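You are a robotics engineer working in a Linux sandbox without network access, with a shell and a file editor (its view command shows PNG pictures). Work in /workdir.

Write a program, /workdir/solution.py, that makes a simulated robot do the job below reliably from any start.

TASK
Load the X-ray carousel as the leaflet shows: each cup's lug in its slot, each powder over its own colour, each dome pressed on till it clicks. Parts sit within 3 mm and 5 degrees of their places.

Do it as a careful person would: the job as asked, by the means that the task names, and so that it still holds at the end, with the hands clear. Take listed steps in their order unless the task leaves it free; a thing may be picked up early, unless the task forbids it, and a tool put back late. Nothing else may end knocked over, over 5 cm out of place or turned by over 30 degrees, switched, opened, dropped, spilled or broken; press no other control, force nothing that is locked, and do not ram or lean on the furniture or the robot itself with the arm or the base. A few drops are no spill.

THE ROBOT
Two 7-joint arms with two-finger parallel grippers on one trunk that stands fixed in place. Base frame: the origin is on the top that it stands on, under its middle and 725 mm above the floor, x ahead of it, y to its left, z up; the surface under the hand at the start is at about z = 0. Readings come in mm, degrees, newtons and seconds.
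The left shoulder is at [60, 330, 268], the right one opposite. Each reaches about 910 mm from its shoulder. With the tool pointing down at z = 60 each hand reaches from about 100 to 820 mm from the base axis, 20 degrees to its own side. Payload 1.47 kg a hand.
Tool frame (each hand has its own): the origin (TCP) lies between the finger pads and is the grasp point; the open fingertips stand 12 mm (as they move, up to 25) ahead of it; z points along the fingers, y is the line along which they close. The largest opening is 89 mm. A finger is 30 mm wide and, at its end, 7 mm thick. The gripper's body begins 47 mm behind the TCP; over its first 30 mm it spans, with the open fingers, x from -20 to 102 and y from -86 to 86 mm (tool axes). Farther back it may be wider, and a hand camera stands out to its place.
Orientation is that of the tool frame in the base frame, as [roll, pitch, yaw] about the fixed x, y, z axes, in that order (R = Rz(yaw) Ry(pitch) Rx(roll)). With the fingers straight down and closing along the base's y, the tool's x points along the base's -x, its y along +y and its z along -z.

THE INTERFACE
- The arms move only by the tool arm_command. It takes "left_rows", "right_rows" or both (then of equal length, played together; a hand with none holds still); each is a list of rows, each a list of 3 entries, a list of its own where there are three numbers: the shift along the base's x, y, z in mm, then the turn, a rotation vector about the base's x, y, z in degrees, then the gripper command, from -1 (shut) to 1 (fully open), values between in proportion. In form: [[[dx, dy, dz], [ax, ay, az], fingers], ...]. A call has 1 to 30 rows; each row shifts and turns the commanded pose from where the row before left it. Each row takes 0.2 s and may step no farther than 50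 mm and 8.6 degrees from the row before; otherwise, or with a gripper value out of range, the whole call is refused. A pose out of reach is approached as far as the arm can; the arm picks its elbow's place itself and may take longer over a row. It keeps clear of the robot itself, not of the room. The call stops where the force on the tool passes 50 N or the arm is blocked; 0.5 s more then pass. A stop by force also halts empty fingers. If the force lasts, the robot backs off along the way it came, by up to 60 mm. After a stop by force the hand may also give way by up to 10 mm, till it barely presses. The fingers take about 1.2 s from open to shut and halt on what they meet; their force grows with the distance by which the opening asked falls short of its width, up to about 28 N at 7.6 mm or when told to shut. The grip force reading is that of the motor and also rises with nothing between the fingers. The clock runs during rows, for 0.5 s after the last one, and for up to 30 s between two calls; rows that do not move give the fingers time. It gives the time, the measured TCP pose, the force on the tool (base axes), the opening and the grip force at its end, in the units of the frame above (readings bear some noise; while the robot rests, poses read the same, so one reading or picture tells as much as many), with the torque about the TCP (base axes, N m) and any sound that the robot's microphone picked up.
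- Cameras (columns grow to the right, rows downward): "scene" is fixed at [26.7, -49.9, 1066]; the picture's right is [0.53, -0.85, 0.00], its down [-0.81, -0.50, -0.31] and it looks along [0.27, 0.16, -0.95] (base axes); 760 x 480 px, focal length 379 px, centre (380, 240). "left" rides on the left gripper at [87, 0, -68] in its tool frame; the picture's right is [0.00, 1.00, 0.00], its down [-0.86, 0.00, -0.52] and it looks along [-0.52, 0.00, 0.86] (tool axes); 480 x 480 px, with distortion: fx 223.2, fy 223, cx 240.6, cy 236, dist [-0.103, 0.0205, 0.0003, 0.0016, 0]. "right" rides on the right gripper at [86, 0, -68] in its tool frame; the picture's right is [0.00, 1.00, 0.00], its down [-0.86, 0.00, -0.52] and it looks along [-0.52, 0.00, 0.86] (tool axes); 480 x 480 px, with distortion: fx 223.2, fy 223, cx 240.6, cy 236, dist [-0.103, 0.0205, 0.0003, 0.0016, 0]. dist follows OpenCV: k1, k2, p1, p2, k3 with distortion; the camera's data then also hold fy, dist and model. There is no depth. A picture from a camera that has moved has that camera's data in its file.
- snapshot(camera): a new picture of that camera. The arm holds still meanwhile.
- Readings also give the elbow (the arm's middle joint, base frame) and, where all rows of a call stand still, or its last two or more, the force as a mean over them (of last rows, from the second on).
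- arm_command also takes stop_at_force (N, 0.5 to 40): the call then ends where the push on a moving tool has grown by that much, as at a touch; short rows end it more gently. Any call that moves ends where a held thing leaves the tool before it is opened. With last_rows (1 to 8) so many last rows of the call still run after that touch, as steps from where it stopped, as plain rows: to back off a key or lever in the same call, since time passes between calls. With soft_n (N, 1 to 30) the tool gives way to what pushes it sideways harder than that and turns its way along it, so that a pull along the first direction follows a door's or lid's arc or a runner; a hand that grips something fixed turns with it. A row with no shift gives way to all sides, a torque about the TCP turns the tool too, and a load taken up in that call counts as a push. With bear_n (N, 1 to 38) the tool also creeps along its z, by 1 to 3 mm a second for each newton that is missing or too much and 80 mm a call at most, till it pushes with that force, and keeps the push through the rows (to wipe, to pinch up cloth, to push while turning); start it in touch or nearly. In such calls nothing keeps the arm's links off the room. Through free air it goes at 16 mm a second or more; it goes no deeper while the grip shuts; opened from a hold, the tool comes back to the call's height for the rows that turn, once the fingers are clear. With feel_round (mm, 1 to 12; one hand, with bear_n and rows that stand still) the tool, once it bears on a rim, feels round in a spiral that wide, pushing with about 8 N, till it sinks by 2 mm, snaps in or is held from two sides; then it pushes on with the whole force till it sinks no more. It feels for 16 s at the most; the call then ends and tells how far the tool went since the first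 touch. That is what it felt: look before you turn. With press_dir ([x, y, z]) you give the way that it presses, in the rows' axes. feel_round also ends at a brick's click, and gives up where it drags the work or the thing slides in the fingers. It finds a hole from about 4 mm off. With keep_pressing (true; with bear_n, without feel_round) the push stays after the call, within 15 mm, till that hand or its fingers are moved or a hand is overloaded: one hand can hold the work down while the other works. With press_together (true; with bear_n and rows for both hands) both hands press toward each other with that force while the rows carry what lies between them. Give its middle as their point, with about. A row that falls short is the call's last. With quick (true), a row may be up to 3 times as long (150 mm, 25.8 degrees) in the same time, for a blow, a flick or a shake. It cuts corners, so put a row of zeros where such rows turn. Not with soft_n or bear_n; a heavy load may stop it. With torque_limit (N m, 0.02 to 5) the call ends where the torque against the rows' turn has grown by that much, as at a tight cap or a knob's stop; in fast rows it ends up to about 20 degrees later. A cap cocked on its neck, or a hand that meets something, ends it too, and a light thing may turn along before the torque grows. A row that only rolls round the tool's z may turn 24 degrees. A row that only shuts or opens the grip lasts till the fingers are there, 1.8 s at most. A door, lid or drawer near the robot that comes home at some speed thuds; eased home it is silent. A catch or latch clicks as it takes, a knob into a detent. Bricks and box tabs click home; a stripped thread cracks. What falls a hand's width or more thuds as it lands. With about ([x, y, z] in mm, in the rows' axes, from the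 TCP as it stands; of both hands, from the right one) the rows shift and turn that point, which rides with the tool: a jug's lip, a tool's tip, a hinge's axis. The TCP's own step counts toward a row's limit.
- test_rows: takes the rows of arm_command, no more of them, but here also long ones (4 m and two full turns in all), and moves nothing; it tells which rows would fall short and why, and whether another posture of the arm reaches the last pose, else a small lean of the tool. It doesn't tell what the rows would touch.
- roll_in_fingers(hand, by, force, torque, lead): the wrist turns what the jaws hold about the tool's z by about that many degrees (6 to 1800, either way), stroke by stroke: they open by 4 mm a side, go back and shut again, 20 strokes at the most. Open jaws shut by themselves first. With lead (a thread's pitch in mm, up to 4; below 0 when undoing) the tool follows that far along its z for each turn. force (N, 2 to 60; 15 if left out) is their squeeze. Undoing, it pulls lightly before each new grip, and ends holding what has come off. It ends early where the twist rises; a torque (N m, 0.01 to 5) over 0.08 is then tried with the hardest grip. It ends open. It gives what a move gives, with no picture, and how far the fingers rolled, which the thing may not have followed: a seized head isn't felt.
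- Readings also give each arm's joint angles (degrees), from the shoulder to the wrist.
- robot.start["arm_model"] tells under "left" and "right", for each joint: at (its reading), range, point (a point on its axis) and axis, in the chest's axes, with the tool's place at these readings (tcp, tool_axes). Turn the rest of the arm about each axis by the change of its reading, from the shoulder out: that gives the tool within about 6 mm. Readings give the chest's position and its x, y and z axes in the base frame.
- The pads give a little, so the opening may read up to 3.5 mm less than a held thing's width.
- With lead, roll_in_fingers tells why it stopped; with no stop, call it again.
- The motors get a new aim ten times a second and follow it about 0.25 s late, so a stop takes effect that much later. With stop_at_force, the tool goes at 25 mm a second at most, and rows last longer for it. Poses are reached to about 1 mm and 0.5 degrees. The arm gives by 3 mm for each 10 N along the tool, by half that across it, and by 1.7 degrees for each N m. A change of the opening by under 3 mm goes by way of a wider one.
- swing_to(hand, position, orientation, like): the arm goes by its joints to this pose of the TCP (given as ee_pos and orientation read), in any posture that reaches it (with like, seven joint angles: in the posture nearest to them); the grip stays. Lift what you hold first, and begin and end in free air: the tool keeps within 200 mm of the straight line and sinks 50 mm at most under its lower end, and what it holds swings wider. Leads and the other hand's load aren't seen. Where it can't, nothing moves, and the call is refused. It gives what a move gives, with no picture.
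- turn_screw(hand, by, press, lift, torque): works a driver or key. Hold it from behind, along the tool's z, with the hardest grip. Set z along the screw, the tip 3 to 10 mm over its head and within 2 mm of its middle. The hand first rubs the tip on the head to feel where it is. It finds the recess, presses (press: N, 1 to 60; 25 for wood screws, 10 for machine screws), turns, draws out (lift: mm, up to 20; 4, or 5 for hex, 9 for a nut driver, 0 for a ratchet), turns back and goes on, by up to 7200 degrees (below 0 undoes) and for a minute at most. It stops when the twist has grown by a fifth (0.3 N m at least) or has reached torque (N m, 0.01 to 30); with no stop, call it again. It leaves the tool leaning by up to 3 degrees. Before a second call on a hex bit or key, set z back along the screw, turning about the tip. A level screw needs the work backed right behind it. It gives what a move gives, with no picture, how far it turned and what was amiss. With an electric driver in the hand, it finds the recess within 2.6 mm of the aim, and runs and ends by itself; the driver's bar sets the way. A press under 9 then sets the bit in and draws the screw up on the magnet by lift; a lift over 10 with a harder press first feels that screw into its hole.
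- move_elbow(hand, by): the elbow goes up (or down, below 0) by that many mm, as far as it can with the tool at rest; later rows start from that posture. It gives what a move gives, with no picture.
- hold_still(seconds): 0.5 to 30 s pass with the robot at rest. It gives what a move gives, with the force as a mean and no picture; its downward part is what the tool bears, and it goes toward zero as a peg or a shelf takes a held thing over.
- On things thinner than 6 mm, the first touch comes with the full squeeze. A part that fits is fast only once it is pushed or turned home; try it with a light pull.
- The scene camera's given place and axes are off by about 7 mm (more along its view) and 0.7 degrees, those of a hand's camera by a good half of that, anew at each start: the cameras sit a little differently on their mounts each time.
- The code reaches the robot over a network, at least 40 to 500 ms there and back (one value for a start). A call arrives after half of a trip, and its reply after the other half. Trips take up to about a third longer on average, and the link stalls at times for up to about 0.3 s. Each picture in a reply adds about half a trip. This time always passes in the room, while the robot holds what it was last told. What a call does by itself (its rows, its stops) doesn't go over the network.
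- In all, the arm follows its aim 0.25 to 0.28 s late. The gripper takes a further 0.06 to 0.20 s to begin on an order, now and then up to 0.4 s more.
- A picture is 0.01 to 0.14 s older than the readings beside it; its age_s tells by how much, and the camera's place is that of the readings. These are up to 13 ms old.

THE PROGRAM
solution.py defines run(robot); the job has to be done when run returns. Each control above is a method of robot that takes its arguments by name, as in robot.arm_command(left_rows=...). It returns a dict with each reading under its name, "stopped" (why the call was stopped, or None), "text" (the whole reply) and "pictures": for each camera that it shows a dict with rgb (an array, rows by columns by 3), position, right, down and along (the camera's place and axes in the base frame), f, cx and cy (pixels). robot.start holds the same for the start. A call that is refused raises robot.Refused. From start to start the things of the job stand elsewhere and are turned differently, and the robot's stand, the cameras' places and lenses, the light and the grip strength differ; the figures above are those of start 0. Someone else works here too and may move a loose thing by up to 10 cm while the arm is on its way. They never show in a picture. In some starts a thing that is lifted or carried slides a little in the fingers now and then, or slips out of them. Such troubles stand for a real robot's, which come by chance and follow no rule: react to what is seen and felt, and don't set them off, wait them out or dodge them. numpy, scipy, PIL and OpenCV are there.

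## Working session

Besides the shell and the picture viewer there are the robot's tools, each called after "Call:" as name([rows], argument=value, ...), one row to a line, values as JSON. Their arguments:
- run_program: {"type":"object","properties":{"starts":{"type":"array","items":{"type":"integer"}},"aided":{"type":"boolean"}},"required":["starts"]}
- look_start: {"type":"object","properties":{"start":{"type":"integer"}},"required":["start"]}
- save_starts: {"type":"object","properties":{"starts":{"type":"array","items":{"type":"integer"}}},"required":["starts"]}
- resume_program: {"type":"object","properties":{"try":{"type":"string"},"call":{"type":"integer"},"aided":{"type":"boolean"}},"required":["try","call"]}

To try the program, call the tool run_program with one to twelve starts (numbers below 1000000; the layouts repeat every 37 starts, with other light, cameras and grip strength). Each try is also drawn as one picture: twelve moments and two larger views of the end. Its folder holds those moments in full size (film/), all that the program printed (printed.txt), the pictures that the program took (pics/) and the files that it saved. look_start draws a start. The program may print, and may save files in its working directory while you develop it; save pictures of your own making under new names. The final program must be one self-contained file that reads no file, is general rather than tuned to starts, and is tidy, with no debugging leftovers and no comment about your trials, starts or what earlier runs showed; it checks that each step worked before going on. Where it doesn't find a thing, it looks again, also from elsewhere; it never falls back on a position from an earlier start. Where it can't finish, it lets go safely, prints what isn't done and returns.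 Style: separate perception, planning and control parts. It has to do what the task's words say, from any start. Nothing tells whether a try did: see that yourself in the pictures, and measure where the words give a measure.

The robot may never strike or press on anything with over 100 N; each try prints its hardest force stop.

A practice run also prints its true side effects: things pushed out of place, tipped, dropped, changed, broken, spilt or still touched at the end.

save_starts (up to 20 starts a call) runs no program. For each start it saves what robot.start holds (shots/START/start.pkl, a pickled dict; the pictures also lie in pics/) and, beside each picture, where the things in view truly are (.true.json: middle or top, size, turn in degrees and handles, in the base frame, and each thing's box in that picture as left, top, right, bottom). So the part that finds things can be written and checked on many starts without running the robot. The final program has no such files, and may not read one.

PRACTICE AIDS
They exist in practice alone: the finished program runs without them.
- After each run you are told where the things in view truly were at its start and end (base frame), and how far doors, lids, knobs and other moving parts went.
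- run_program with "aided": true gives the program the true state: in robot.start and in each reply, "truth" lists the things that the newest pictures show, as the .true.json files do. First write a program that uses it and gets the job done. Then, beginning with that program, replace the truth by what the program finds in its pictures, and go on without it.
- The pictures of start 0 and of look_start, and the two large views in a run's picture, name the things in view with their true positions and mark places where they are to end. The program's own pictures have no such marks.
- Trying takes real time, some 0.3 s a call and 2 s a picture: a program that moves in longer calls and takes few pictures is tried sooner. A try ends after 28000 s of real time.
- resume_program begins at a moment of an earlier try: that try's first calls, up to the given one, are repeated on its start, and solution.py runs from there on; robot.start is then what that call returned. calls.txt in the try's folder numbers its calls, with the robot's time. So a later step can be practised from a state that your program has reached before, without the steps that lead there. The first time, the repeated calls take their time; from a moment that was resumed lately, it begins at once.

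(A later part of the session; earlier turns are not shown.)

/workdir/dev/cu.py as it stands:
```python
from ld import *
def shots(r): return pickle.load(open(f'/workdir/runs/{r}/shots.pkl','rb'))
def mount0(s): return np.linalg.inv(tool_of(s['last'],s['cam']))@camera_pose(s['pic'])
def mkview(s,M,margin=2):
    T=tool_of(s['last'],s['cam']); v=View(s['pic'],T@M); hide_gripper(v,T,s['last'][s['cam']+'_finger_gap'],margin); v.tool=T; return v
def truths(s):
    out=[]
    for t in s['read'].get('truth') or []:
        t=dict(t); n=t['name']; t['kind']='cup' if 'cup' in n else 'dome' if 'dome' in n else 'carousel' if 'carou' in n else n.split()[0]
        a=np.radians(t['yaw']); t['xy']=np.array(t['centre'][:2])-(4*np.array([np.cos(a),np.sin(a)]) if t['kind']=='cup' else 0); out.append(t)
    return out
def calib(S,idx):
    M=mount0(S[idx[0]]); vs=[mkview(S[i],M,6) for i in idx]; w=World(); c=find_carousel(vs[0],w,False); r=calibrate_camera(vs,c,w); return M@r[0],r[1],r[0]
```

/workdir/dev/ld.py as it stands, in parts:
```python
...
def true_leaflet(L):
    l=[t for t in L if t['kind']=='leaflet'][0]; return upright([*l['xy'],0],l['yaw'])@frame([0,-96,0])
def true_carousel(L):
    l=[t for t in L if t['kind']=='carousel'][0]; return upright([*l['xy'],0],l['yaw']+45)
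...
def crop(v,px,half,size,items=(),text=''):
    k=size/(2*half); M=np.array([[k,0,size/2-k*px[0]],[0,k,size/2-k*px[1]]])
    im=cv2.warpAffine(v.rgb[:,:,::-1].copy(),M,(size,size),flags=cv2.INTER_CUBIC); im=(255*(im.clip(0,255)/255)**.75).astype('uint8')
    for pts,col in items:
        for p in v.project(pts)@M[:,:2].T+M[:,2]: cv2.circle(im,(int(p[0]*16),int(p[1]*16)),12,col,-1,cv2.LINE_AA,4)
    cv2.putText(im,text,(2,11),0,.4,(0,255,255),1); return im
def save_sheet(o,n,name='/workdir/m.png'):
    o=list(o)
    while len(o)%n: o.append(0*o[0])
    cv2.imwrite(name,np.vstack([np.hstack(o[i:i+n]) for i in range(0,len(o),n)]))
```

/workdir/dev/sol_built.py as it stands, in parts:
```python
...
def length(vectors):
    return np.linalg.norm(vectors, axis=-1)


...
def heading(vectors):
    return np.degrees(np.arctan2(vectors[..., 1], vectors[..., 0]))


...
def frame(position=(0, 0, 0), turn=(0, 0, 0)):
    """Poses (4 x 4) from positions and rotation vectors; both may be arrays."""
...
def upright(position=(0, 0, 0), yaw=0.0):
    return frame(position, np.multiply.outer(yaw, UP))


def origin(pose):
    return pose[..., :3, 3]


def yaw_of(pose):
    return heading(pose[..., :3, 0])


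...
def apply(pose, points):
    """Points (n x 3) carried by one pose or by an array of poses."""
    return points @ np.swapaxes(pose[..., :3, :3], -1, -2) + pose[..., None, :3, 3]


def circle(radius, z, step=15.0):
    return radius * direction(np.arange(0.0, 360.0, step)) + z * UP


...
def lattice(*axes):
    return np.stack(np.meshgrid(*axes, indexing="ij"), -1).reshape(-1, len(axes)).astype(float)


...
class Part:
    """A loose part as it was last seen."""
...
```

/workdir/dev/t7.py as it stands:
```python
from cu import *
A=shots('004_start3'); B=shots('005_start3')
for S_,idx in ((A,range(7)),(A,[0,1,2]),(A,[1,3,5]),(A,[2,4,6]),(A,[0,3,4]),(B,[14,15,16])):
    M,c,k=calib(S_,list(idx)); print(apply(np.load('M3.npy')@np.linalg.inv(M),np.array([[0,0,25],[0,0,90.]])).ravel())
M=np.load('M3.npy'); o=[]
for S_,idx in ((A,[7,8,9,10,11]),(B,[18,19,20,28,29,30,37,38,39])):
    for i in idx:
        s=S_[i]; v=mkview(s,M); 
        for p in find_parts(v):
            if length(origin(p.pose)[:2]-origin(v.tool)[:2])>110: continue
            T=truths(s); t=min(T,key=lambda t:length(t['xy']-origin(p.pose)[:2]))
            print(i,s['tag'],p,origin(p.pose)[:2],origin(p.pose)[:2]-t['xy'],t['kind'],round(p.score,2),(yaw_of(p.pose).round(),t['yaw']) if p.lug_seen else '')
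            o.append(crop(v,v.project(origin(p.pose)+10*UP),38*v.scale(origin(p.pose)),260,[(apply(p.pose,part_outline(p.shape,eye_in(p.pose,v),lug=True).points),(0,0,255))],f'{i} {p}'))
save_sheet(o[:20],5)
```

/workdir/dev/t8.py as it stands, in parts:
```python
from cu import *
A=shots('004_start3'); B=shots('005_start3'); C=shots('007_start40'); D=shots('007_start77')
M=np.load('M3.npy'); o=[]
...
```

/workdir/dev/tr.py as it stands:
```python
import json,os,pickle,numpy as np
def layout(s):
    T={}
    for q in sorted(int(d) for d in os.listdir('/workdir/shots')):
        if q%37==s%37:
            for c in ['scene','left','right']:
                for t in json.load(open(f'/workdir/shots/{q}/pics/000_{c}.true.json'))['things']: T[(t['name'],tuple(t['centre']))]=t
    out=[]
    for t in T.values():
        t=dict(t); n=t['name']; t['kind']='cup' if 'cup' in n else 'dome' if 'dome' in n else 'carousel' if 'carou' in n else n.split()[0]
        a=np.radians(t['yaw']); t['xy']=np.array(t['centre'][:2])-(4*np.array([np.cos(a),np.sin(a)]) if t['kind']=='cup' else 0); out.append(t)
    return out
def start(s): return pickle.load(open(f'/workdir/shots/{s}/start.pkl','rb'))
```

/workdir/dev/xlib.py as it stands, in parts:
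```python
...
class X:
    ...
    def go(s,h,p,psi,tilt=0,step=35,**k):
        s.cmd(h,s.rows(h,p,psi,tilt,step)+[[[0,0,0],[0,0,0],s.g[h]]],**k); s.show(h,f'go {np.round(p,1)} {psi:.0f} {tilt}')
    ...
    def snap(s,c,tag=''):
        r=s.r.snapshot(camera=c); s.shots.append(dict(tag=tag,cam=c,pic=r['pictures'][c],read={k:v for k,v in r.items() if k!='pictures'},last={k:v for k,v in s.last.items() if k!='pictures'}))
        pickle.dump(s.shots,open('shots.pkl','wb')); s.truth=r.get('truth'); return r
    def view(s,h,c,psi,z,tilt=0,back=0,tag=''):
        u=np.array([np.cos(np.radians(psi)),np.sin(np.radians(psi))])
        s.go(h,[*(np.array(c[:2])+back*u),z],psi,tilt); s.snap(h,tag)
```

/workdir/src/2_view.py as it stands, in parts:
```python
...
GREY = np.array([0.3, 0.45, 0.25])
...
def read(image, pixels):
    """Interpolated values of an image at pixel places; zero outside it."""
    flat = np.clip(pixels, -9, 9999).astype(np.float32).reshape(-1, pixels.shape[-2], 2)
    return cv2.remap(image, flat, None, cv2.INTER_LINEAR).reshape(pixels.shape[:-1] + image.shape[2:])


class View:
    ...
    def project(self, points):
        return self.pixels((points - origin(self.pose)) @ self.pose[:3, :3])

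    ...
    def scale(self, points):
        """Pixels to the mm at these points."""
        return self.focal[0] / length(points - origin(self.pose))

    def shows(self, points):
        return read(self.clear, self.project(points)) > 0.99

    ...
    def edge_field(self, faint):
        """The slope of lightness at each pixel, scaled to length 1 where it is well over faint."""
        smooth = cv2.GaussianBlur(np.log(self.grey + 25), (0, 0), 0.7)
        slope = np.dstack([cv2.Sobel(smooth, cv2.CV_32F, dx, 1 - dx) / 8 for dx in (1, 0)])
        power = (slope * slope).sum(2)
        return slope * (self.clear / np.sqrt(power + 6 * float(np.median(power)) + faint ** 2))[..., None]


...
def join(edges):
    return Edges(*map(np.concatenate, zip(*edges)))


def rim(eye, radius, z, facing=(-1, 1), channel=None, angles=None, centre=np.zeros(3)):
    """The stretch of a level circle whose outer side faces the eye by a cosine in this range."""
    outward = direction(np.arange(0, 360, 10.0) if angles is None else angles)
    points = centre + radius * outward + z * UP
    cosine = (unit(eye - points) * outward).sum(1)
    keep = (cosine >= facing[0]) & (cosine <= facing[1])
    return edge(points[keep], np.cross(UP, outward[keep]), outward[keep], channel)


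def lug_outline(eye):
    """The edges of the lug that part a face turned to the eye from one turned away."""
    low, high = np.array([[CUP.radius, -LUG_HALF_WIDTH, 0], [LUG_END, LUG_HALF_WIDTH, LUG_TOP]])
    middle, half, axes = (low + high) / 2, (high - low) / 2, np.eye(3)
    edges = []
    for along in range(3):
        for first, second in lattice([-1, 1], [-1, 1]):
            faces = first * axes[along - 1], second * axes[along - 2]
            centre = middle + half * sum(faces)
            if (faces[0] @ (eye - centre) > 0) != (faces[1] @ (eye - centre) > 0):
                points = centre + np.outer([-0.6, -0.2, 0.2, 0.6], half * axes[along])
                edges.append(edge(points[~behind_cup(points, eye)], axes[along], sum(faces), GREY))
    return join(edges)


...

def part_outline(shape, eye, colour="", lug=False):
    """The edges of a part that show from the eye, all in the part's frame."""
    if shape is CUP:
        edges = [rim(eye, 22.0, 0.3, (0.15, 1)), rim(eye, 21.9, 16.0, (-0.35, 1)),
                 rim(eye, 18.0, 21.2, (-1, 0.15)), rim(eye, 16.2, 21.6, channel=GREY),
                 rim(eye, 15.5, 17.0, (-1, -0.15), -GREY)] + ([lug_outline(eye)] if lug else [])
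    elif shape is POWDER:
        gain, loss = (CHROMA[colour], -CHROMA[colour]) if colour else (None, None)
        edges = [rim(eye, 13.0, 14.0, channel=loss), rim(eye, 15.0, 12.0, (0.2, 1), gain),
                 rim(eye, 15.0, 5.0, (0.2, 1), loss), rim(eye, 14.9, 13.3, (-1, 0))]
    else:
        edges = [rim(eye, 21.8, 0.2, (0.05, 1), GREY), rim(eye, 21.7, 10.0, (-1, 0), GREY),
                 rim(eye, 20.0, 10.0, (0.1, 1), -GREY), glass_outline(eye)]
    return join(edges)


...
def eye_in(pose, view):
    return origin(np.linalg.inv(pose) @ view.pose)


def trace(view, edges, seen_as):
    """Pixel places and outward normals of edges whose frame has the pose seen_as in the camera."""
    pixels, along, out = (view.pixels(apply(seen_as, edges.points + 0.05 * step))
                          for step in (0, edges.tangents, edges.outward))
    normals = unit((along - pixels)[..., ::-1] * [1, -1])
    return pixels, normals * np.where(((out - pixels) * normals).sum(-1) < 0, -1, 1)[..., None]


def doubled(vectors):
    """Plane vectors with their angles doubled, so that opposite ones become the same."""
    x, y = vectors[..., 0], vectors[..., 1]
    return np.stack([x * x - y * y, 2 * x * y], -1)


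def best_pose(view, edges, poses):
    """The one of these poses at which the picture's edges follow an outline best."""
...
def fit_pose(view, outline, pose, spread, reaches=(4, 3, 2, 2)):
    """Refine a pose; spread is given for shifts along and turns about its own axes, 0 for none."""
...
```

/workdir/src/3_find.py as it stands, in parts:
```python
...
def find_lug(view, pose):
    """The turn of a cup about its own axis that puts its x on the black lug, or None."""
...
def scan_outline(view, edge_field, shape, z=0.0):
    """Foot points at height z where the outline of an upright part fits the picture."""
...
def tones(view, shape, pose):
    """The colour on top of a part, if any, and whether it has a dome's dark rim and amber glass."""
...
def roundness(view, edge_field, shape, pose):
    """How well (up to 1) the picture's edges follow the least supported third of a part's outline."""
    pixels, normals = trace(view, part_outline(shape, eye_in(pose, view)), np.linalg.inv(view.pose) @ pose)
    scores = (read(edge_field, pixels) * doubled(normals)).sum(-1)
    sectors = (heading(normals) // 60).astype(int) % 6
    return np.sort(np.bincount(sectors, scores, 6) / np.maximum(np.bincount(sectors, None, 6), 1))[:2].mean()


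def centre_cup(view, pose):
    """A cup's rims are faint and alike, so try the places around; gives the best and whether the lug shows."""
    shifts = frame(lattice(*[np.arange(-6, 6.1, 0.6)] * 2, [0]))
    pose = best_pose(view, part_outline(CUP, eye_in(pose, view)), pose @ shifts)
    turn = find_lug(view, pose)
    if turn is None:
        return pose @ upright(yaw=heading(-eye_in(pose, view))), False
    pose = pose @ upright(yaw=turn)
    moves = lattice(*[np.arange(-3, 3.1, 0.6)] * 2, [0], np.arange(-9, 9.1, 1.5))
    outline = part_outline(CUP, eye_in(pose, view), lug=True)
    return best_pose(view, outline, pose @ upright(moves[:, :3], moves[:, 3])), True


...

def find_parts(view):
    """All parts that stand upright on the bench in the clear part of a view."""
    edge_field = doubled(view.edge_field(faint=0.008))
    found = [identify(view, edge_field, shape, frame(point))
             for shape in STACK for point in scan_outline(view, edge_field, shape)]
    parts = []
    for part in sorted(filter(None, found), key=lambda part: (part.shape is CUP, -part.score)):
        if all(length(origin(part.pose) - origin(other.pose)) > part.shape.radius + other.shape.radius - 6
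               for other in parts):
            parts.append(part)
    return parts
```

```bash
cd /workdir; cat > dev/e6.py <<'EOF'
def U(a): return np.array([np.cos(np.radians(a)),np.sin(np.radians(a))])
def run(robot):
    x=X(robot); h='left'
    def tr(name,near):
        x.snap('scene','truth'); return min([t for t in x.truth if name in t['name']],key=lambda t:np.linalg.norm(np.array(t['centre'][:2])-near))
    x.last=robot.swing_to(hand='right',position=[200,-650,300],orientation=[180,0,-60],like=[-60,-20,0,130,0,70,0])
    x.go(h,[340,200,200],80); 
    c=np.array(tr('carousel',[0,0])['centre'][:2])
    for psi,z,b in ((100,110,20),(170,80,-10),(-130,120,20),(-70,80,30),(-10,100,-20)): x.view(h,c,psi,z,back=b,tag='car')
    x.go(h,[300,370,100],0); x.snap(h,'t'); t=min([t for t in x.truth if 'cup' in t['name']],key=lambda t:np.linalg.norm(np.array(t['centre'][:2])-[317,370])); p=np.array(t['centre'][:2])-4*U(t['yaw'])
    for d in (-90,-45,0,45,90,135,180):
        x.view(h,p,t['yaw']+d,90,tag='cup'); x.view(h,p,t['yaw']+d,31,tag='cup'); x.go(h,[*p,70],t['yaw']+d)
EOF
cat dev/xlib.py dev/e6.py > solution.py
```

```text
(no output)
```

Call:
run_program(starts=[5], aided=true)

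```text
start 5: the program ran to its end; ended at 66 s after 51 calls; force stops 1, the hardest at 50 N; side effects: none; picture: runs/009_start5/film.png
truly, at the start (base frame, mm): sample carousel middle [346.0, 186.0, 19.0], turned -142.0 degrees; sample cup middle [320.0, 367.0, 11.0], turned -45.0 degrees; blue powder sample middle [286.0, -3.0, 7.0], turned -134.0 degrees; sample cup middle [188.0, 665.0, 11.0], turned 32.0 degrees; red powder sample middle [375.0, 24.0, 7.0], turned -1.0 degrees; sample cup middle [169.0, 124.0, 11.0], turned 139.0 degrees; green powder sample middle [148.0, -104.0, 7.0], turned 45.0 degrees; sample cup middle [109.0, 474.0, 11.0], turned -4.0 degrees; yellow powder sample middle [379.0, -157.0, 7.0], turned 5.0 degrees; sample dome middle [352.0, 463.0, 12.0], turned -3.0 degrees; sample dome middle [363.0, 638.0, 12.0], turned 70.0 degrees; sample dome middle [455.0, -4.0, 12.0], turned -32.0 degrees; sample dome middle [266.0, -160.0, 12.0], turned 173.0 degrees; leaflet middle [628.0, 144.0, 133.0], turned -96.0 degrees; box of nitrile gloves middle [700.0, 680.0, 33.0], turned -86.0 degrees
truly, at the end (base frame, mm): sample carousel middle [346.0, 186.0, 19.0], turned -142.0 degrees; sample cup middle [320.0, 367.0, 11.0], turned -45.0 degrees; blue powder sample middle [286.0, -3.0, 7.0], turned -134.0 degrees; sample cup middle [188.0, 665.0, 11.0], turned 32.0 degrees; sample cup middle [169.0, 124.0, 11.0], turned 139.0 degrees; green powder sample middle [148.0, -104.0, 7.0], turned 45.0 degrees; sample cup middle [109.0, 474.0, 11.0], turned -4.0 degrees; sample dome middle [352.0, 463.0, 12.0], turned -3.0 degrees; sample dome middle [363.0, 638.0, 12.0], turned 70.0 degrees; sample dome middle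 [266.0, -160.0, 12.0], turned 173.0 degrees; leaflet middle [628.0, 144.0, 133.0], turned -96.0 degrees
```

```bash
cd /workdir/dev; cat ../runs/009_start5/printed.txt; cat > t9.py <<'EOF'
from cu import *
A=shots('009_start5')
print([(i,s['tag'],np.round(s['last']['left_ee_pos']).tolist(),round(s['last']['left_orientation'][2]),s['last']['stopped'] and 1) for i,s in enumerate(A)])
M,c,k=calib(A,[1,2,3,4,5]); print(origin(M),origin(c),yaw_of(c)); np.save('M5.npy',M); o=[]
for i,s in enumerate(A):
    if s['tag']!='cup': continue
    v=mkview(s,M); ps=[p for p in find_parts(v) if length(origin(p.pose)[:2]-[317,370])<20]
    for p in ps: print(i,p,origin(p.pose)[:2],yaw_of(p.pose).round(1),p.lug_seen,round(p.score,2))
    P=upright([317.2,369.8,0],-45)
    o.append(crop(v,v.project(origin(P)+10*UP),38*v.scale(origin(P)),260,[(apply(P,part_outline(CUP,eye_in(P,v),lug=True).points),(0,0,255))],f'{i}'))
save_sheet(o,5)
EOF
python3 t9.py
```

```text
[(0, 'truth', [340.0, 199.0, 201.0], 80, None), (1, 'car', [341.0, 206.0, 111.0], 100, None), (2, 'car', [357.0, 183.0, 78.0], 170, None), (3, 'car', [332.0, 170.0, 121.0], -130, None), (4, 'car', [356.0, 158.0, 80.0], -70, None), (5, 'car', [325.0, 190.0, 101.0], -10, None), (6, 't', [300.0, 369.0, 98.0], 0, None), (7, 'cup', [317.0, 370.0, 92.0], -135, None), (8, 'cup', [316.0, 370.0, 32.0], -135, None), (9, 'cup', [318.0, 370.0, 89.0], -90, None), (10, 'cup', [317.0, 371.0, 31.0], -90, None), (11, 'cup', [318.0, 369.0, 90.0], -45, None), (12, 'cup', [318.0, 371.0, 30.0], -45, None), (13, 'cup', [317.0, 370.0, 91.0], 0, None), (14, 'cup', [317.0, 369.0, 33.0], 0, None), (15, 'cup', [316.0, 371.0, 89.0], 45, None), (16, 'cup', [317.0, 370.0, 31.0], 45, None), (17, 'cup', [318.0, 372.0, 90.0], 90, None), (18, 'cup', [316.0, 369.0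, 32.0], 90, None), (19, 'cup', [318.0, 370.0, 89.0], 135, None), (20, 'cup', [318.0, 371.0, 32.0], 135, None)]
[ 84.43  -2.94 -63.94] [345.99 186.32   0.  ] -96.55129915829238
7 cup [317.25 369.08] -43.5 True 0.66
8 cup [316.99 369.24] -43.5 True 0.72
9 cup [317.56 369.  ] -43.7 True 0.45
10 cup [317.44 368.86] -43.9 True 0.48
11 cup [318.11 369.37] -44.6 True 0.53
12 cup [317.98 369.16] -44.7 True 0.45
13 cup [319.65 372.32] -51.9 True 0.4
14 cup [318.15 369.52] -45.6 True 0.54
15 cup [316.15 366.55] -27.3 True 0.51
16 cup [317.93 370.06] -46.1 True 0.62
17 cup [317.58 365.83] -88.1 False 0.48
18 cup [317.9  370.47] -87.6 False 0.52
19 cup [315.97 373.46] -42.3 False 0.46
20 cup [317.49 370.02] -43.8 False 0.6
```

View /workdir/m.png

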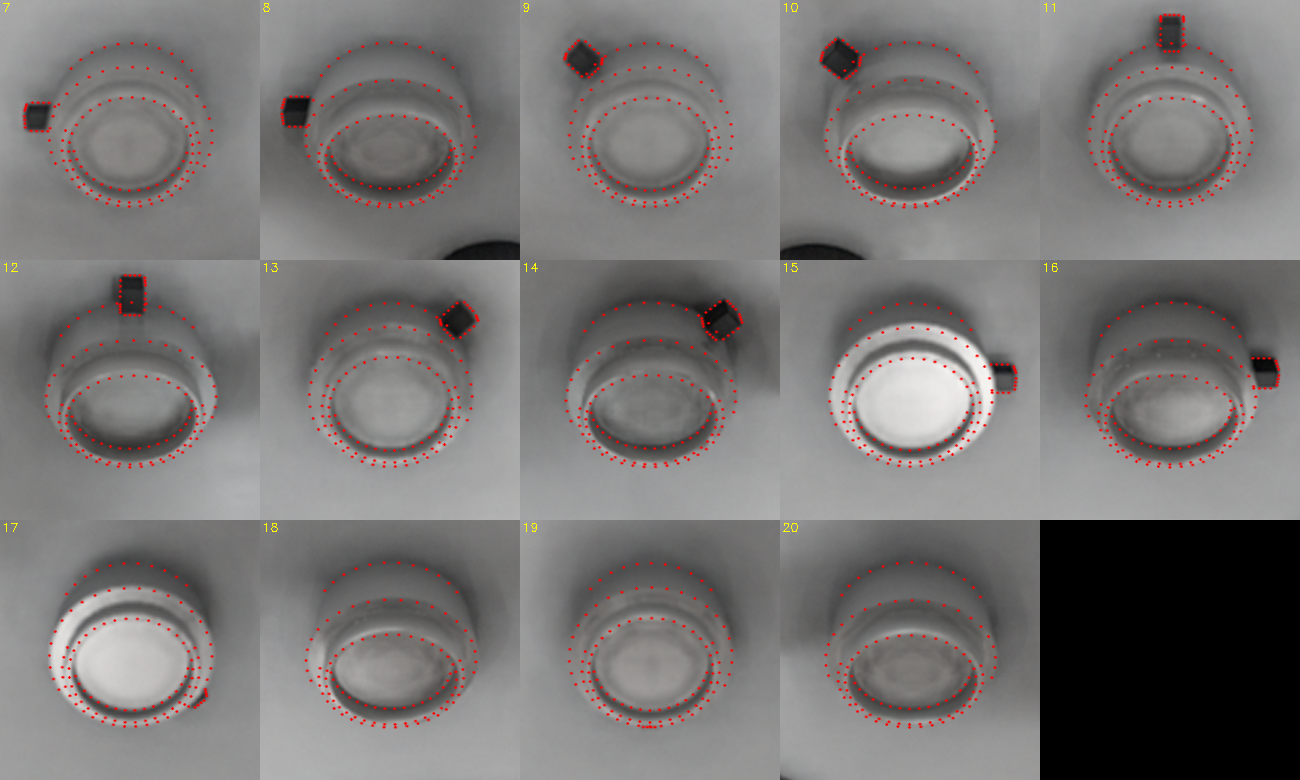

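View /workdir/runs/009_start5/film.png

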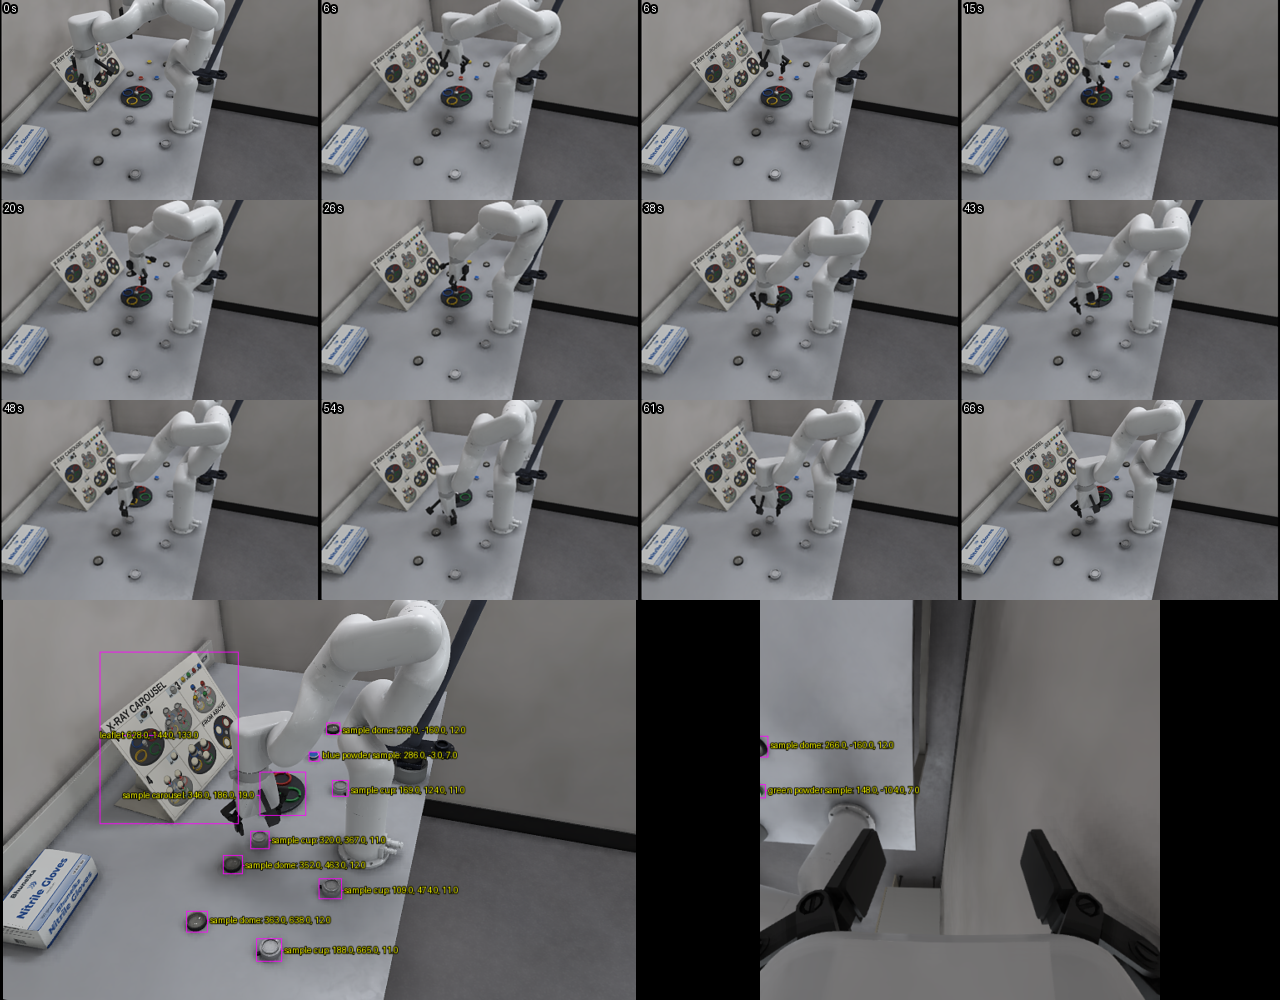

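```bash
cd /workdir/dev; head -5 ../runs/009_start5/calls.txt; ls ../runs/009_start5/film; python3 -c "
from cu import *
A=shots('009_start5'); print({k:v for k,v in A[0]['last'].items() if k.startswith('right')}); d=start(5); print({k:v for k,v in d.items() if k.startswith('right')})"
```

```text
1 2.7 s swing_to
2 6.3 s arm_command
3 6.5 s snapshot
4 8.0 s arm_command
5 8.1 s snapshot
00_0s.png
01_6s.png
02_6s.png
03_15s.png
04_20s.png
05_26s.png
06_38s.png
07_43s.png
08_48s.png
09_54s.png
10_61s.png
11_66s.png
{'right_ee_pos': [347.6, -568.6, 313.0], 'right_orientation': [176.5, 5.3, 6.6], 'right_force': [0.0, 1.9, 0.9], 'right_wrist_torque': [-0.18, -0.04, -0.02], 'right_finger_gap': 88.8, 'right_grasp_force': 0.0, 'right_joint angles': [-35.0, -19.3, -0.7, 122.3, -6.5, 78.7, -41.0], 'right_elbow': [22.4, -302.4, 559.6]}
{'right_ee_pos': [385.3, 70.0, 330.4], 'right_orientation': [-180.0, 0.0, 180.0], 'right_force': [-0.2, 0.5, -0.5], 'right_wrist_torque': [0.0, -0.01, 0.02], 'right_finger_gap': 88.8, 'right_grasp_force': 0.0, 'right_joint angles': [47.0, 7.3, 4.2, 91.3, -0.5, 81.4, -128.7], 'right_elbow': [117.9, -265.1, 555.1]}
```

```bash
cd /workdir/dev; cat > g6.py <<'EOF'
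from ld import *
for s in range(37):
    L=layout(s); b=[t for t in L if t['kind']=='box']; lf=true_leaflet(L); d=start(s)
    P=np.array([[*t['xy'],0] for t in L if t['kind'] not in('box','leaflet','carousel')]); q=apply(np.linalg.inv(lf),P)
    print(s,'box',b and (b[0]['xy'].tolist(),b[0]['yaw']),'leaf',origin(lf)[:2].round(),round(yaw_of(lf)),'n',len(P),'u',q[:,0].min().round(),q[:,0].max().round(),'y',P[:,1].min().round(),P[:,1].max().round(),'car',origin(true_carousel(L))[:2],'L',np.round(d['left_ee_pos'])[:2],'R',np.round(d['right_ee_pos'])[:2],'cam',np.round(d['pictures']['scene']['position']))
EOF
python3 g6.py | sed 's/\.0//g; s/\. / /g; s/\.\]/]/g; s/  */ /g'
```

```text
0 box ([700, 680], -86) leaf [522 127] -94 n 11 u -450 356 y -209 588 car [272 173] L [403 481] R [462 23] cam [ 27 -50 1066]
1 box [] leaf [501 93] -94 n 12 u -496 369 y -281 593 car [242 100] L [370 278] R [462 -27] cam [-117 1096 438]
2 box ([650, 430], -86) leaf [ 487 -100] -85 n 12 u -540 286 y -409 416 car [304 -71] L [434 163] R [ 410 -215] cam [ 38 -181 1080]
3 box ([700, 380], -86) leaf [532 -36] -87 n 12 u -386 495 y -546 346 car [ 269 -117] L [446 123] R [ 371 -277] cam [ -30 -198 1170]
4 box [] leaf [527 -69] -44 n 11 u -497 385 y -535 218 car [ 468 -240] L [384 -75] R [ 437 -495] cam [ 412 -605 1133]
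5 box ([700, 680], -86) leaf [533 154] -96 n 12 u -470 340 y -160 663 car [346 186] L [405 497] R [385 70] cam [-100 1262 972]
6 box [] leaf [496 202] -97 n 12 u -460 372 y -145 685 car [338 237] L [ 68 730] R [388 52] cam [ 68 298 1114]
7 box [] leaf [438 20] -47 n 11 u -334 515 y -572 102 car [ 368 -162] L [462 -26] R [ 665 -330] cam [-254 108 872]
8 box ([700, 280], -86) leaf [ 504 -118] -88 n 12 u -431 386 y -507 308 car [ 384 -230] L [463 -1] R [ 374 -520] cam [ -28 -8 1084]
9 box [] leaf [547 -94] -46 n 12 u -532 404 y -548 217 car [ 285 -201] L [463 -5] R [ 334 -464] cam [ 534 -785 972]
10 box [] leaf [531 201] -73 n 12 u -585 310 y -189 722 car [276 217] L [ 68 730] R [463 3] cam [ -5 52 1087]
11 box [] leaf [478 68] -99 n 12 u -532 384 y -296 627 car [232 122] L [245 685] R [504 -63] cam [ -50 10 1103]
12 box [] leaf [566 -91] -43 n 12 u -558 390 y -600 175 car [ 389 -179] L [462 -27] R [ 365 -525] cam [ 206 -441 1188]
13 box [] leaf [533 312] -86 n 12 u -482 397 y -107 788 car [234 124] L [440 466] R [386 65] cam [ -96 304 1502]
14 box ([700, 580], -86) leaf [509 183] -89 n 12 u -352 501 y -322 530 car [239 121] L [368 555] R [462 29] cam [ -68 87 1089]
15 box ([700, 680], -86) leaf [533 206] -101 n 12 u -330 434 y -150 572 car [315 200] L [382 537] R [461 42] cam [ -12 1 1037]
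16 box [] leaf [479 72] -133 n 10 u -361 254 y -29 438 car [293 131] L [362 424] R [462 27] cam [609 904 726]
17 box [] leaf [471 104] -97 n 12 u -324 538 y -402 448 car [196 66] L [343 311] R [390 -32] cam [ 29 86 1101]
18 box [] leaf [524 56] -129 n 12 u -514 342 y -144 513 car [382 176] L [448 458] R [463 13] cam [-139 -92 853]
19 box ([700, 680], -86) leaf [498 128] -88 n 11 u -565 397 y -274 681 car [331 187] L [406 463] R [456 82] cam [-116 267 1489]
20 box ([650, 530], -86) leaf [483 41] -86 n 12 u -416 371 y -346 455 car [178 55] L [419 446] R [522 10] cam [ -97 -49 1084]
21 box ([600, 480], -86) leaf [433 29] -84 n 12 u -467 364 y -358 476 car [226 35] L [395 241] R [387 -62] cam [-484 844 1522]
22 box [] leaf [541 133] -135 n 12 u -431 409 y -220 546 car [331 197] L [483 457] R [462 -22] cam [ 605 1306 979]
23 box [] leaf [532 -50] -99 n 12 u -404 446 y -493 399 car [ 225 -147] L [462 23] R [ 415 -448] cam [ -33 8 1116]
24 box [] leaf [455 217] -84 n 12 u -439 349 y -156 622 car [269 257] L [ 68 730] R [463 4] cam [-762 1098 624]
25 box [] leaf [531 138] -97 n 11 u -475 161 y 20 624 car [315 200] L [402 455] R [458 62] cam [ -3 -230 766]
26 box ([600, 180], -86) leaf [ 389 -297] -89 n 12 u -467 410 y -712 165 car [ 239 -269] L [462 -26] R [ 68 -730] cam [-250 421 682]
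27 box ([650, 230], -86) leaf [ 459 -328] -92 n 11 u -539 387 y -711 218 car [ 275 -341] L [462 -33] R [ 355 -542] cam [ -40 -22 1083]
28 box [] leaf [539 11] -94 n 12 u -448 418 y -390 476 car [258 -57] L [386 66] R [ 473 -368] cam [115 828 682]
29 box ([650, 580], -86) leaf [468 141] -95 n 12 u -364 390 y -236 513 car [300 170] L [469 464] R [463 8] cam [ 33 60 1076]
30 box [] leaf [457 126] -139 n 11 u -283 400 y -136 462 car [243 224] L [382 514] R [462 18] cam [ 738 1011 341]
31 box [] leaf [ 509 -195] -83 n 12 u -487 273 y -475 264 car [ 360 -104] L [463 -6] R [ 445 -479] cam [ 49 -107 1093]
32 box [] leaf [456 74] -141 n 12 u -358 360 y -121 562 car [365 186] L [419 485] R [462 16] cam [ 351 1083 641]
33 box ([700, 630], -86) leaf [510 87] -86 n 12 u -476 236 y -160 546 car [236 125] L [382 492] R [390 34] cam [-18 793 748]
34 box [] leaf [506 161] -96 n 12 u -245 414 y -259 449 car [241 122] L [342 311] R [462 -10] cam [ 44 188 1088]
35 box [] leaf [500 -71] -90 n 12 u -487 305 y -376 416 car [205 101] L [423 187] R [ 426 -180] cam [ 31 5 1100]
36 box ([650, 580], -86) leaf [479 119] -82 n 11 u -476 347 y -238 571 car [210 94] L [431 474] R [387 59] cam [-101 20 777]
```

```bash
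cd /workdir/dev; cat > t10.py <<'EOF'
from cu import *
A=shots('009_start5'); M=np.load('M5.npy'); B=shots('005_start3'); M3=np.load('M3.npy')
V=[mkview(s,M) for s in A if s['tag']=='cup']
# lug only
P0=upright([317.5,369.6,0],-44.7)
for v in V[:10]:
    P,f=fit_pose(v,lug_outline,P0,(3,3,0,0,0,0),(2,2,2)); print(origin(np.linalg.inv(P0)@P)[:2],end=' ')
P3=upright([226.88,57.47,0],118)
for i in (18,19):
    P,f=fit_pose(mkview(B[i],M3),lug_outline,P3,(3,3,0,0,0,0),(3,2,2)); print(origin(np.linalg.inv(P3)@P)[:2],end=' ')
D=[(v,P0) for v in V]+[(mkview(B[i],M3),P) for i in (18,19)]
rims={'foot near':(22,.3,(.3,1)),'shoulder near':(22,16,(.5,1)),'shoulder side':(22,16,(-.35,.5)),'neckfoot near':(18,16,(.4,1)),'neck near':(18,20.5,(.4,1)),'neck side':(18,21,(-.4,.3)),'neck far':(18,21,(-1,-.4)),'lip near':(16,21.6,(.4,1)),'lip side':(16,21.6,(-.4,.3)),'lip far':(16,21.6,(-1,-.4)),'floor far':(15.5,17,(-1,-.4)),'floor side':(15.5,17,(-.4,.1))}
o=[]; ds=np.arange(-4,4.01,.1)
for n,(r,z,fc) in rims.items():
    im=np.full((240,320,3),255,'uint8')
    for k in range(9): cv2.line(im,(k*40,0),(k*40,240),(0,0,0) if k==4 else (220,)*3)
    cv2.line(im,(0,120),(320,120),(0,0,0))
    for v,P in D:
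        ef=v.edge_field(.04); y=[]
        for d in ds:
            e=rim(eye_in(P,v),r,z,fc); e=e._replace(points=e.points+d*e.outward); px,nn=trace(v,e,np.linalg.inv(v.pose)@P); y.append((read(ef,px)*nn).sum(1).mean())
        cv2.polylines(im,[np.c_[160+ds*40,120-np.array(y)*115].astype(int)],False,(255,0,0) if v.tool[2,3]>50 else (0,0,255),1,cv2.LINE_AA)
    cv2.putText(im,n,(3,12),0,.5,(0,0,0)); o.append(im)
save_sheet(o,4)
EOF
python3 t10.py
```

```text
[-0.32 -0.07] [-0.53 -0.06] [-0.4   0.16] [-0.1 -0.1] [-0.19  0.26] [-0.26  0.01] [-0.56  0.14] [-0.44 -0.14] [-0.31  0.12] [-0.4   0.02] [ 0.75 -0.01] [ 0.53 -0.26] Traceback (most recent call last):
  File "/workdir/dev/t10.py", line 21, in <module>
    e=rim(eye_in(P,v),r,z,fc); e=e._replace(points=e.points+d*e.outward); px,nn=trace(v,e,np.linalg.inv(v.pose)@P); y.append((read(ef,px)*nn).sum(1).mean())
                                                                                                                              ~~~~^^^^^^^
  File "/workdir/dev/sol_built.py", line 187, in read
    flat = np.clip(pixels, -9, 9999).astype(np.float32).reshape(-1, pixels.shape[-2], 2)
ValueError: cannot reshape array of size 0 into shape (0,2)
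```

View /workdir/m.png

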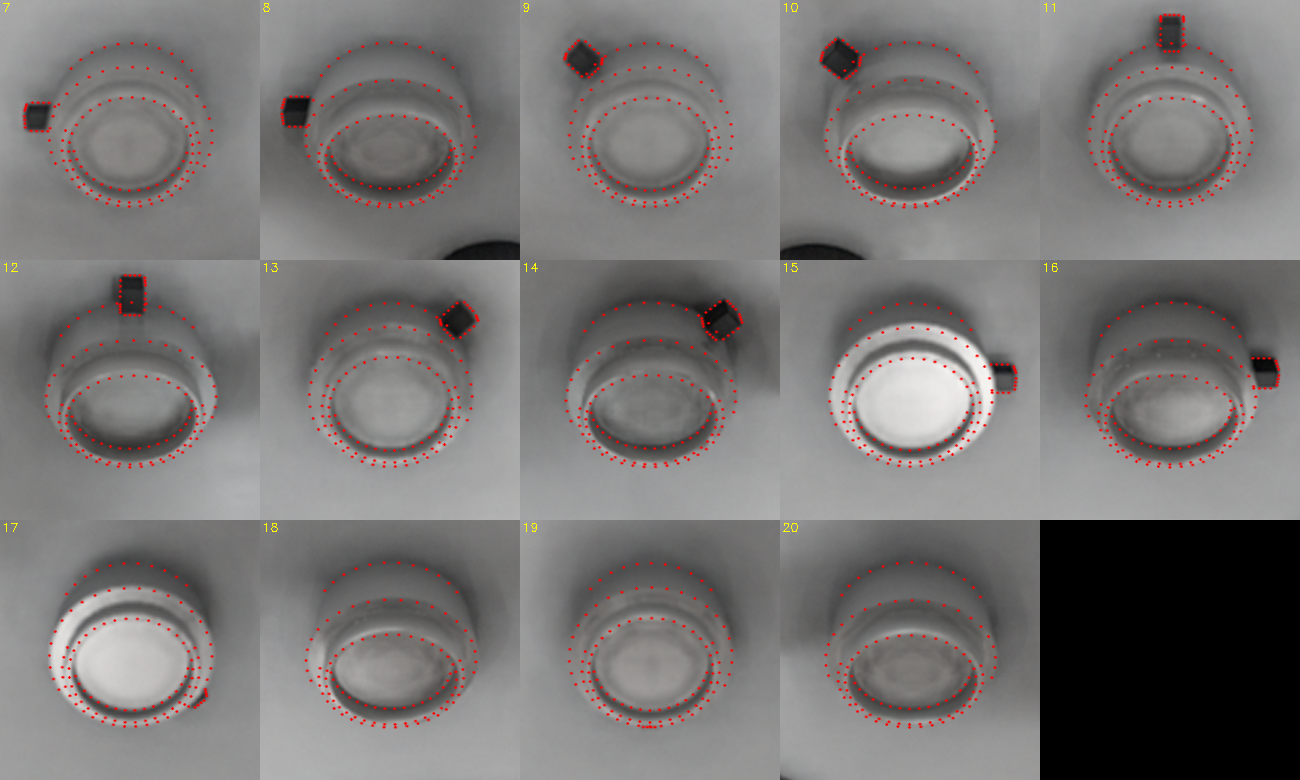

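```bash
cd /workdir; sed -i 's/cosine = (unit(eye - points) \* outward).sum(1)/cosine = (unit((eye - points) * [1, 1, 0]) * outward).sum(1)/; s/faces the eye by a cosine in this range/faces the eye, in plan, by a cosine in this range/' src/2_view.py; sed -i 's/keep = (cosine >= facing\[0\]) & (cosine <= facing\[1\])/keep = (cosine.clip(-1, 1) >= facing[0]) \& (cosine.clip(-1, 1) <= facing[1])/' src/2_view.py; cd dev; sed -i 's/^D=\[(v,P0)/P0=P0@frame([-.35,0,0]);D=[(v,P0)/' t10.py; python3 t10.py
```

```text
[-0.32 -0.07] [-0.53 -0.06] [-0.4   0.16] [-0.1 -0.1] [-0.19  0.26] [-0.26  0.01] [-0.56  0.14] [-0.44 -0.14] [-0.31  0.12] [-0.4   0.02] [ 0.75 -0.01] [ 0.53 -0.26] 
```

View /workdir/m.png

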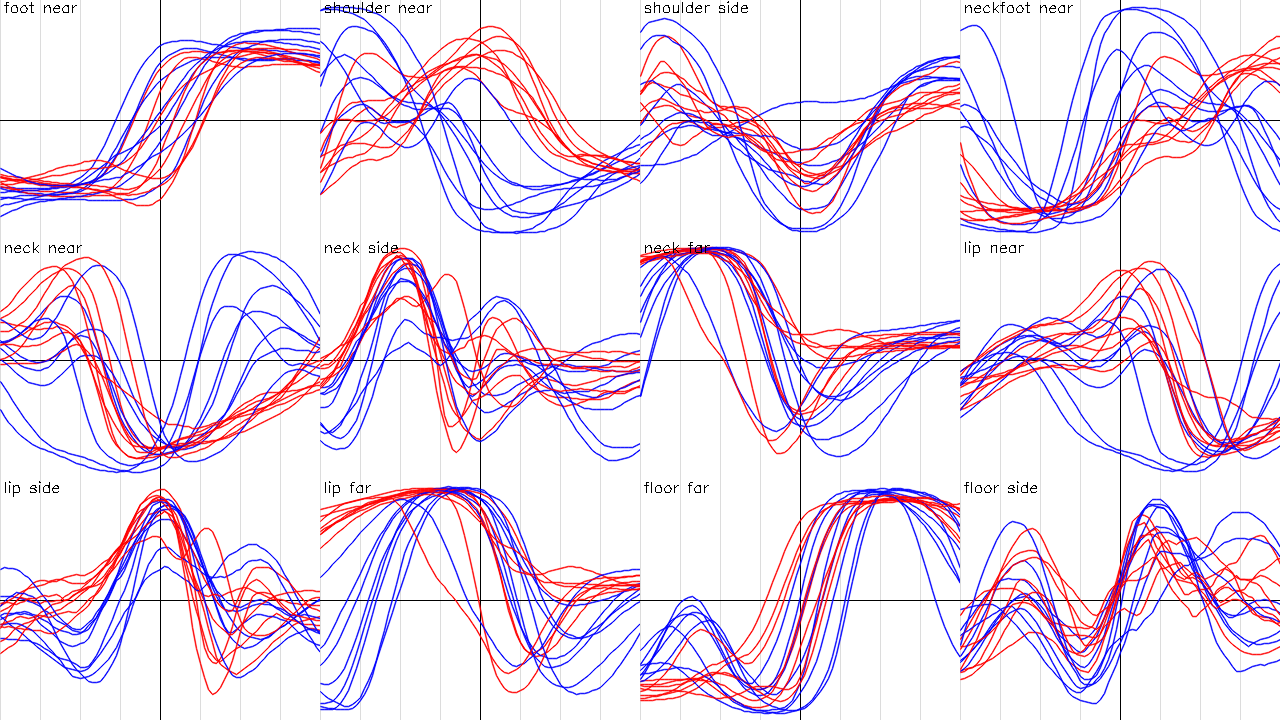

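```bash
cd /workdir; python3 - <<'EOF'
s=open('src/2_view.py').read()
i=s.index('def part_outline('); j=s.index('    elif shape is POWDER:')
s=s[:i]+'''def cup_outline(eye, lifted=False):
    """The edges of a cup that do not move with the light: its lug, its flanks and, aloft, its skyline."""
    edges = [lug_outline(eye), rim(eye, 22.0, 16.0, (-0.35, 0.35)), rim(eye, 16.0, 21.6, (-0.35, 0.35), GREY)]
    return join(edges + lifted * [rim(eye, 22.0, 0.3, (0.15, 1)), rim(eye, 17.8, 21.0, (-1, -0.35))])


def part_outline(shape, eye, colour=""):
    """The round edges of a part that show from the eye, all in the part's frame."""
    if shape is CUP:
        edges = [rim(eye, 22.0, 0.3, (0.15, 1)), rim(eye, 22.0, 16.0, (-0.35, 1)),
                 rim(eye, 17.8, 20.5, (0.35, 1), -GREY), rim(eye, 16.0, 21.0, (-1, 0.35), GREY),
                 rim(eye, 14.6, 17.0, (-1, 0), -GREY)]
'''+s[j:]
s=s.replace('[-0.6, -0.2, 0.2, 0.6]','np.linspace(-0.6, 0.6, 6)')
open('src/2_view.py','w').write(s)
s=open('src/3_find.py').read()
i=s.index('def centre_cup('); j=s.index('def find_parts')
s=s[:i]+'''def measure_cup(view, pose):
    """A cup's pose, and whether its lug shows. Its rims are faint and alike, so all places near are tried."""
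    shifts = frame(lattice(*[np.arange(-6, 6.1, 0.5)] * 2, [0]))
    pose = best_pose(view, part_outline(CUP, eye_in(pose, view)), pose @ shifts)
    turn = find_lug(view, pose)
    if turn is None:
        return pose @ upright(yaw=heading(-eye_in(pose, view))), False
    pose = pose @ upright(yaw=turn)
    eye, moves = eye_in(pose, view), lattice(*[np.arange(-2.4, 2.5, 0.6)] * 2, [0], np.arange(-9, 9.1, 1.5))
    pose = best_pose(view, join([part_outline(CUP, eye), lug_outline(eye)]), pose @ upright(moves[:, :3], moves[:, 3]))
    return fit_pose(view, cup_outline, pose, (1, 1, 0, 0, 0, 3), (2, 1.5))[0], True


def identify(view, edge_field, shape, pose):
    """The part of this shape that stands about at this pose, measured closely, or None."""
    colour, _ = tones(view, shape, pose)
    if bool(colour) != (shape is POWDER) or roundness(view, edge_field, shape, pose) < 0.05 \\
            or view.shows(apply(pose, circle(shape.radius, shape.wall))).mean() < 0.85:
        return None
    part = Part(shape, pose, colour)
    if shape is CUP:
        part.pose, part.lug_seen = measure_cup(view, pose)
    else:
        part.pose, _ = fit_pose(view, lambda eye: part_outline(shape, eye, colour), pose,
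                                (2, 2, 0, 0, 0, 0), (3, 2, 1.5))
    part.score = max(roundness(view, edge_field, shape, tried) for tried in (pose, part.pose))
    domed = not colour and any(tones(view, shape, tried)[1] for tried in (pose, part.pose))
    return part if part.score > (0.12 if colour else 0.2) and domed == (shape is DOME) else None


'''+s[j:]
open('src/3_find.py','w').write(s)
EOF
cd dev; sed -i 's/part_outline(CUP,eye_in(P,v),lug=True)/cup_outline(eye_in(P,v))/' t9.py; sed -i 's/,lug=True//' t7.py; python3 t9.py | tail -n +3; python3 t7.py | grep cup; (OMP_NUM_THREADS=1 python3 t2.py 0 20 & sleep 2; OMP_NUM_THREADS=1 python3 t2.py 20 40; wait); python3 t2b.py
```

```text
7 cup [316.46 368.59] -41.5 True 0.75
8 cup [317.12 369.41] -43.9 True 0.68
9 cup [318.84 371.88] -50.0 True 0.52
10 cup [317.55 369.44] -44.8 True 0.49
11 cup [317.52 369.68] -44.3 True 0.72
12 cup [317.48 369.62] -44.6 True 0.58
13 cup [314.91 367.97] -37.8 True 0.48
14 cup [315.93 368.85] -41.3 True 0.46
15 cup [314.57 366.04] -34.5 True 0.7
16 cup [314.86 363.87] -31.2 True 0.72
17 cup [317.61 371.34] -88.0 False 0.79
18 cup [316.67 364.64] -88.4 False 0.38
19 cup [321.1  367.27] -43.0 False 0.61
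20 cup [319.16 367.81] -44.1 False 0.68
18 cup cup [126.27  25.1 ] [2.06 2.11] cup 0.62 (np.float64(-135.0), -93.0)
18 cup cup [228.31  54.52] [ 1.43 -2.94] cup 0.44 (np.float64(118.0), 118.0)
19 cup cup [227.08  58.22] [0.2  0.75] cup 0.63 (np.float64(119.0), 118.0)
scene cup true 111 false 1 miss 20 missfull 13
   T score [0.21 0.24 0.28 0.41] err [11.89 23.38 38.64]
   F score [0.21]
   lug none 20 [ 5.84 10.56 12.81 16.9 ]
scene dome true 104 false 1 miss 14 missfull 6
   T score [0.24 0.58 0.7  0.82] err [12.   23.99 44.56]
   F score [0.22]
scene pow true 114 false 1 miss 12 missfull 7
   T score [0.13 0.16 0.31 0.59] err [10.76 25.34 46.5 ]
   F score [0.36]
hand cup true 130 false 5 miss 17 missfull 3
   T score [0.22 0.23 0.31 0.5 ] err [ 5.54  9.61 19.61]
   F score [0.41 0.32 0.26 0.23 0.2 ]
   lug none 20 [ 4.3  11.84 15.65 29.7 ]
hand dome true 131 false 0 miss 9 missfull 1
   T score [0.29 0.52 0.7  0.84] err [ 4.48  8.51 17.91]
hand pow true 132 false 3 miss 14 missfull 3
   T score [0.18 0.35 0.44 0.68] err [ 5.16  8.73 15.6 ]
   F score [0.28 0.27 0.26]
dt [0.88 2.  ]
```

```bash
cd /workdir/dev; cat > t11.py <<'EOF'
from cu import *
A=shots('009_start5'); M=np.load('M5.npy'); B=shots('005_start3'); M3=np.load('M3.npy')
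P0=upright([317.25,369.85,0],-44.7); P3=upright([226.88,57.47,0],118)@frame([.6,0,0])
D=[(mkview(s,M),P0) for s in A if s['tag']=='cup']+[(mkview(B[i],M3),P3) for i in (18,19)]
o=[]
for v,P in D:
    Q=upright(origin(P),yaw_of(v.tool)); g=np.arange(-12,12.1,.25); poses=Q@frame(lattice(g,g,[0])); edges=part_outline(CUP,eye_in(Q,v))
    pixels,normals=trace(v,edges,np.linalg.inv(v.pose)@poses); slope=read(v.edge_field(.04),pixels); a=(slope*normals).sum(-1); sc=(a*np.where(edges.signed,abs(a),a)-(length(slope)**2-a*a)).mean(-1).reshape(len(g),-1)
    i,j=np.unravel_index(sc.argmax(),sc.shape); c=scan_outline(v,doubled(v.edge_field(.008)),CUP); c=apply(np.linalg.inv(Q),c); print(g[i],g[j],sc.max().round(2),c[length(c)<20][:,:2].round(1).tolist())
EOF
python3 t11.py
```

```text
1.75 0.5 0.29 [[0.6, 0.8]]
-6.0 -2.0 0.27 [[1.7, 1.2], [7.2, 3.3], [7.3, -3.6], [16.9, -3.7]]
-4.5 -1.0 0.24 [[0.6, 0.6], [-3.6, 0.5], [9.7, -2.8]]
-5.5 -0.75 0.26 [[3.4, 0.4], [8.7, 3.9], [11.3, 1.5], [2.0, 6.8]]
-3.5 0.25 0.31 [[0.6, -0.1], [-1.1, -3.0], [3.1, 5.0], [8.9, 0.8], [-0.3, 4.3], [-2.7, -11.2]]
-5.75 -2.0 0.27 [[0.8, -0.3], [10.3, -0.1], [6.4, -4.5], [8.3, 6.6], [-3.6, 4.6], [-1.4, 6.6], [17.7, 2.4], [15.8, 6.5]]
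-4.75 -0.5 0.26 [[1.5, -0.0], [10.5, -0.6], [10.6, -7.6]]
-5.5 -3.0 0.27 [[0.9, 0.2], [5.8, -3.1], [5.8, -6.6], [11.1, -0.5], [-7.4, 1.2], [12.4, -2.9], [16.1, -1.4], [17.4, -6.0]]
2.0 -0.25 0.33 [[0.4, -0.8], [3.7, 0.0]]
-5.0 -2.5 0.25 [[0.1, -0.5], [7.7, -4.2]]
1.5 -0.25 0.31 [[-0.5, -0.4]]
-5.75 0.5 0.24 [[0.8, -0.4], [5.7, -0.8], [10.9, -1.1]]
-4.75 0.5 0.22 [[0.1, 0.2], [12.3, -1.0], [11.6, -8.7]]
-3.0 0.0 0.28 [[-0.3, -0.3], [7.3, 3.8], [-0.4, 6.8], [16.3, -4.2], [18.8, -4.6], [19.9, -1.8], [15.6, 3.7]]
-3.25 0.25 0.22 [[0.8, -2.5], [-2.6, 0.8], [-6.0, -4.1], [8.8, 3.0]]
-4.5 1.5 0.27 [[2.4, 0.8], [6.9, -0.1], [11.8, -0.0]]
```

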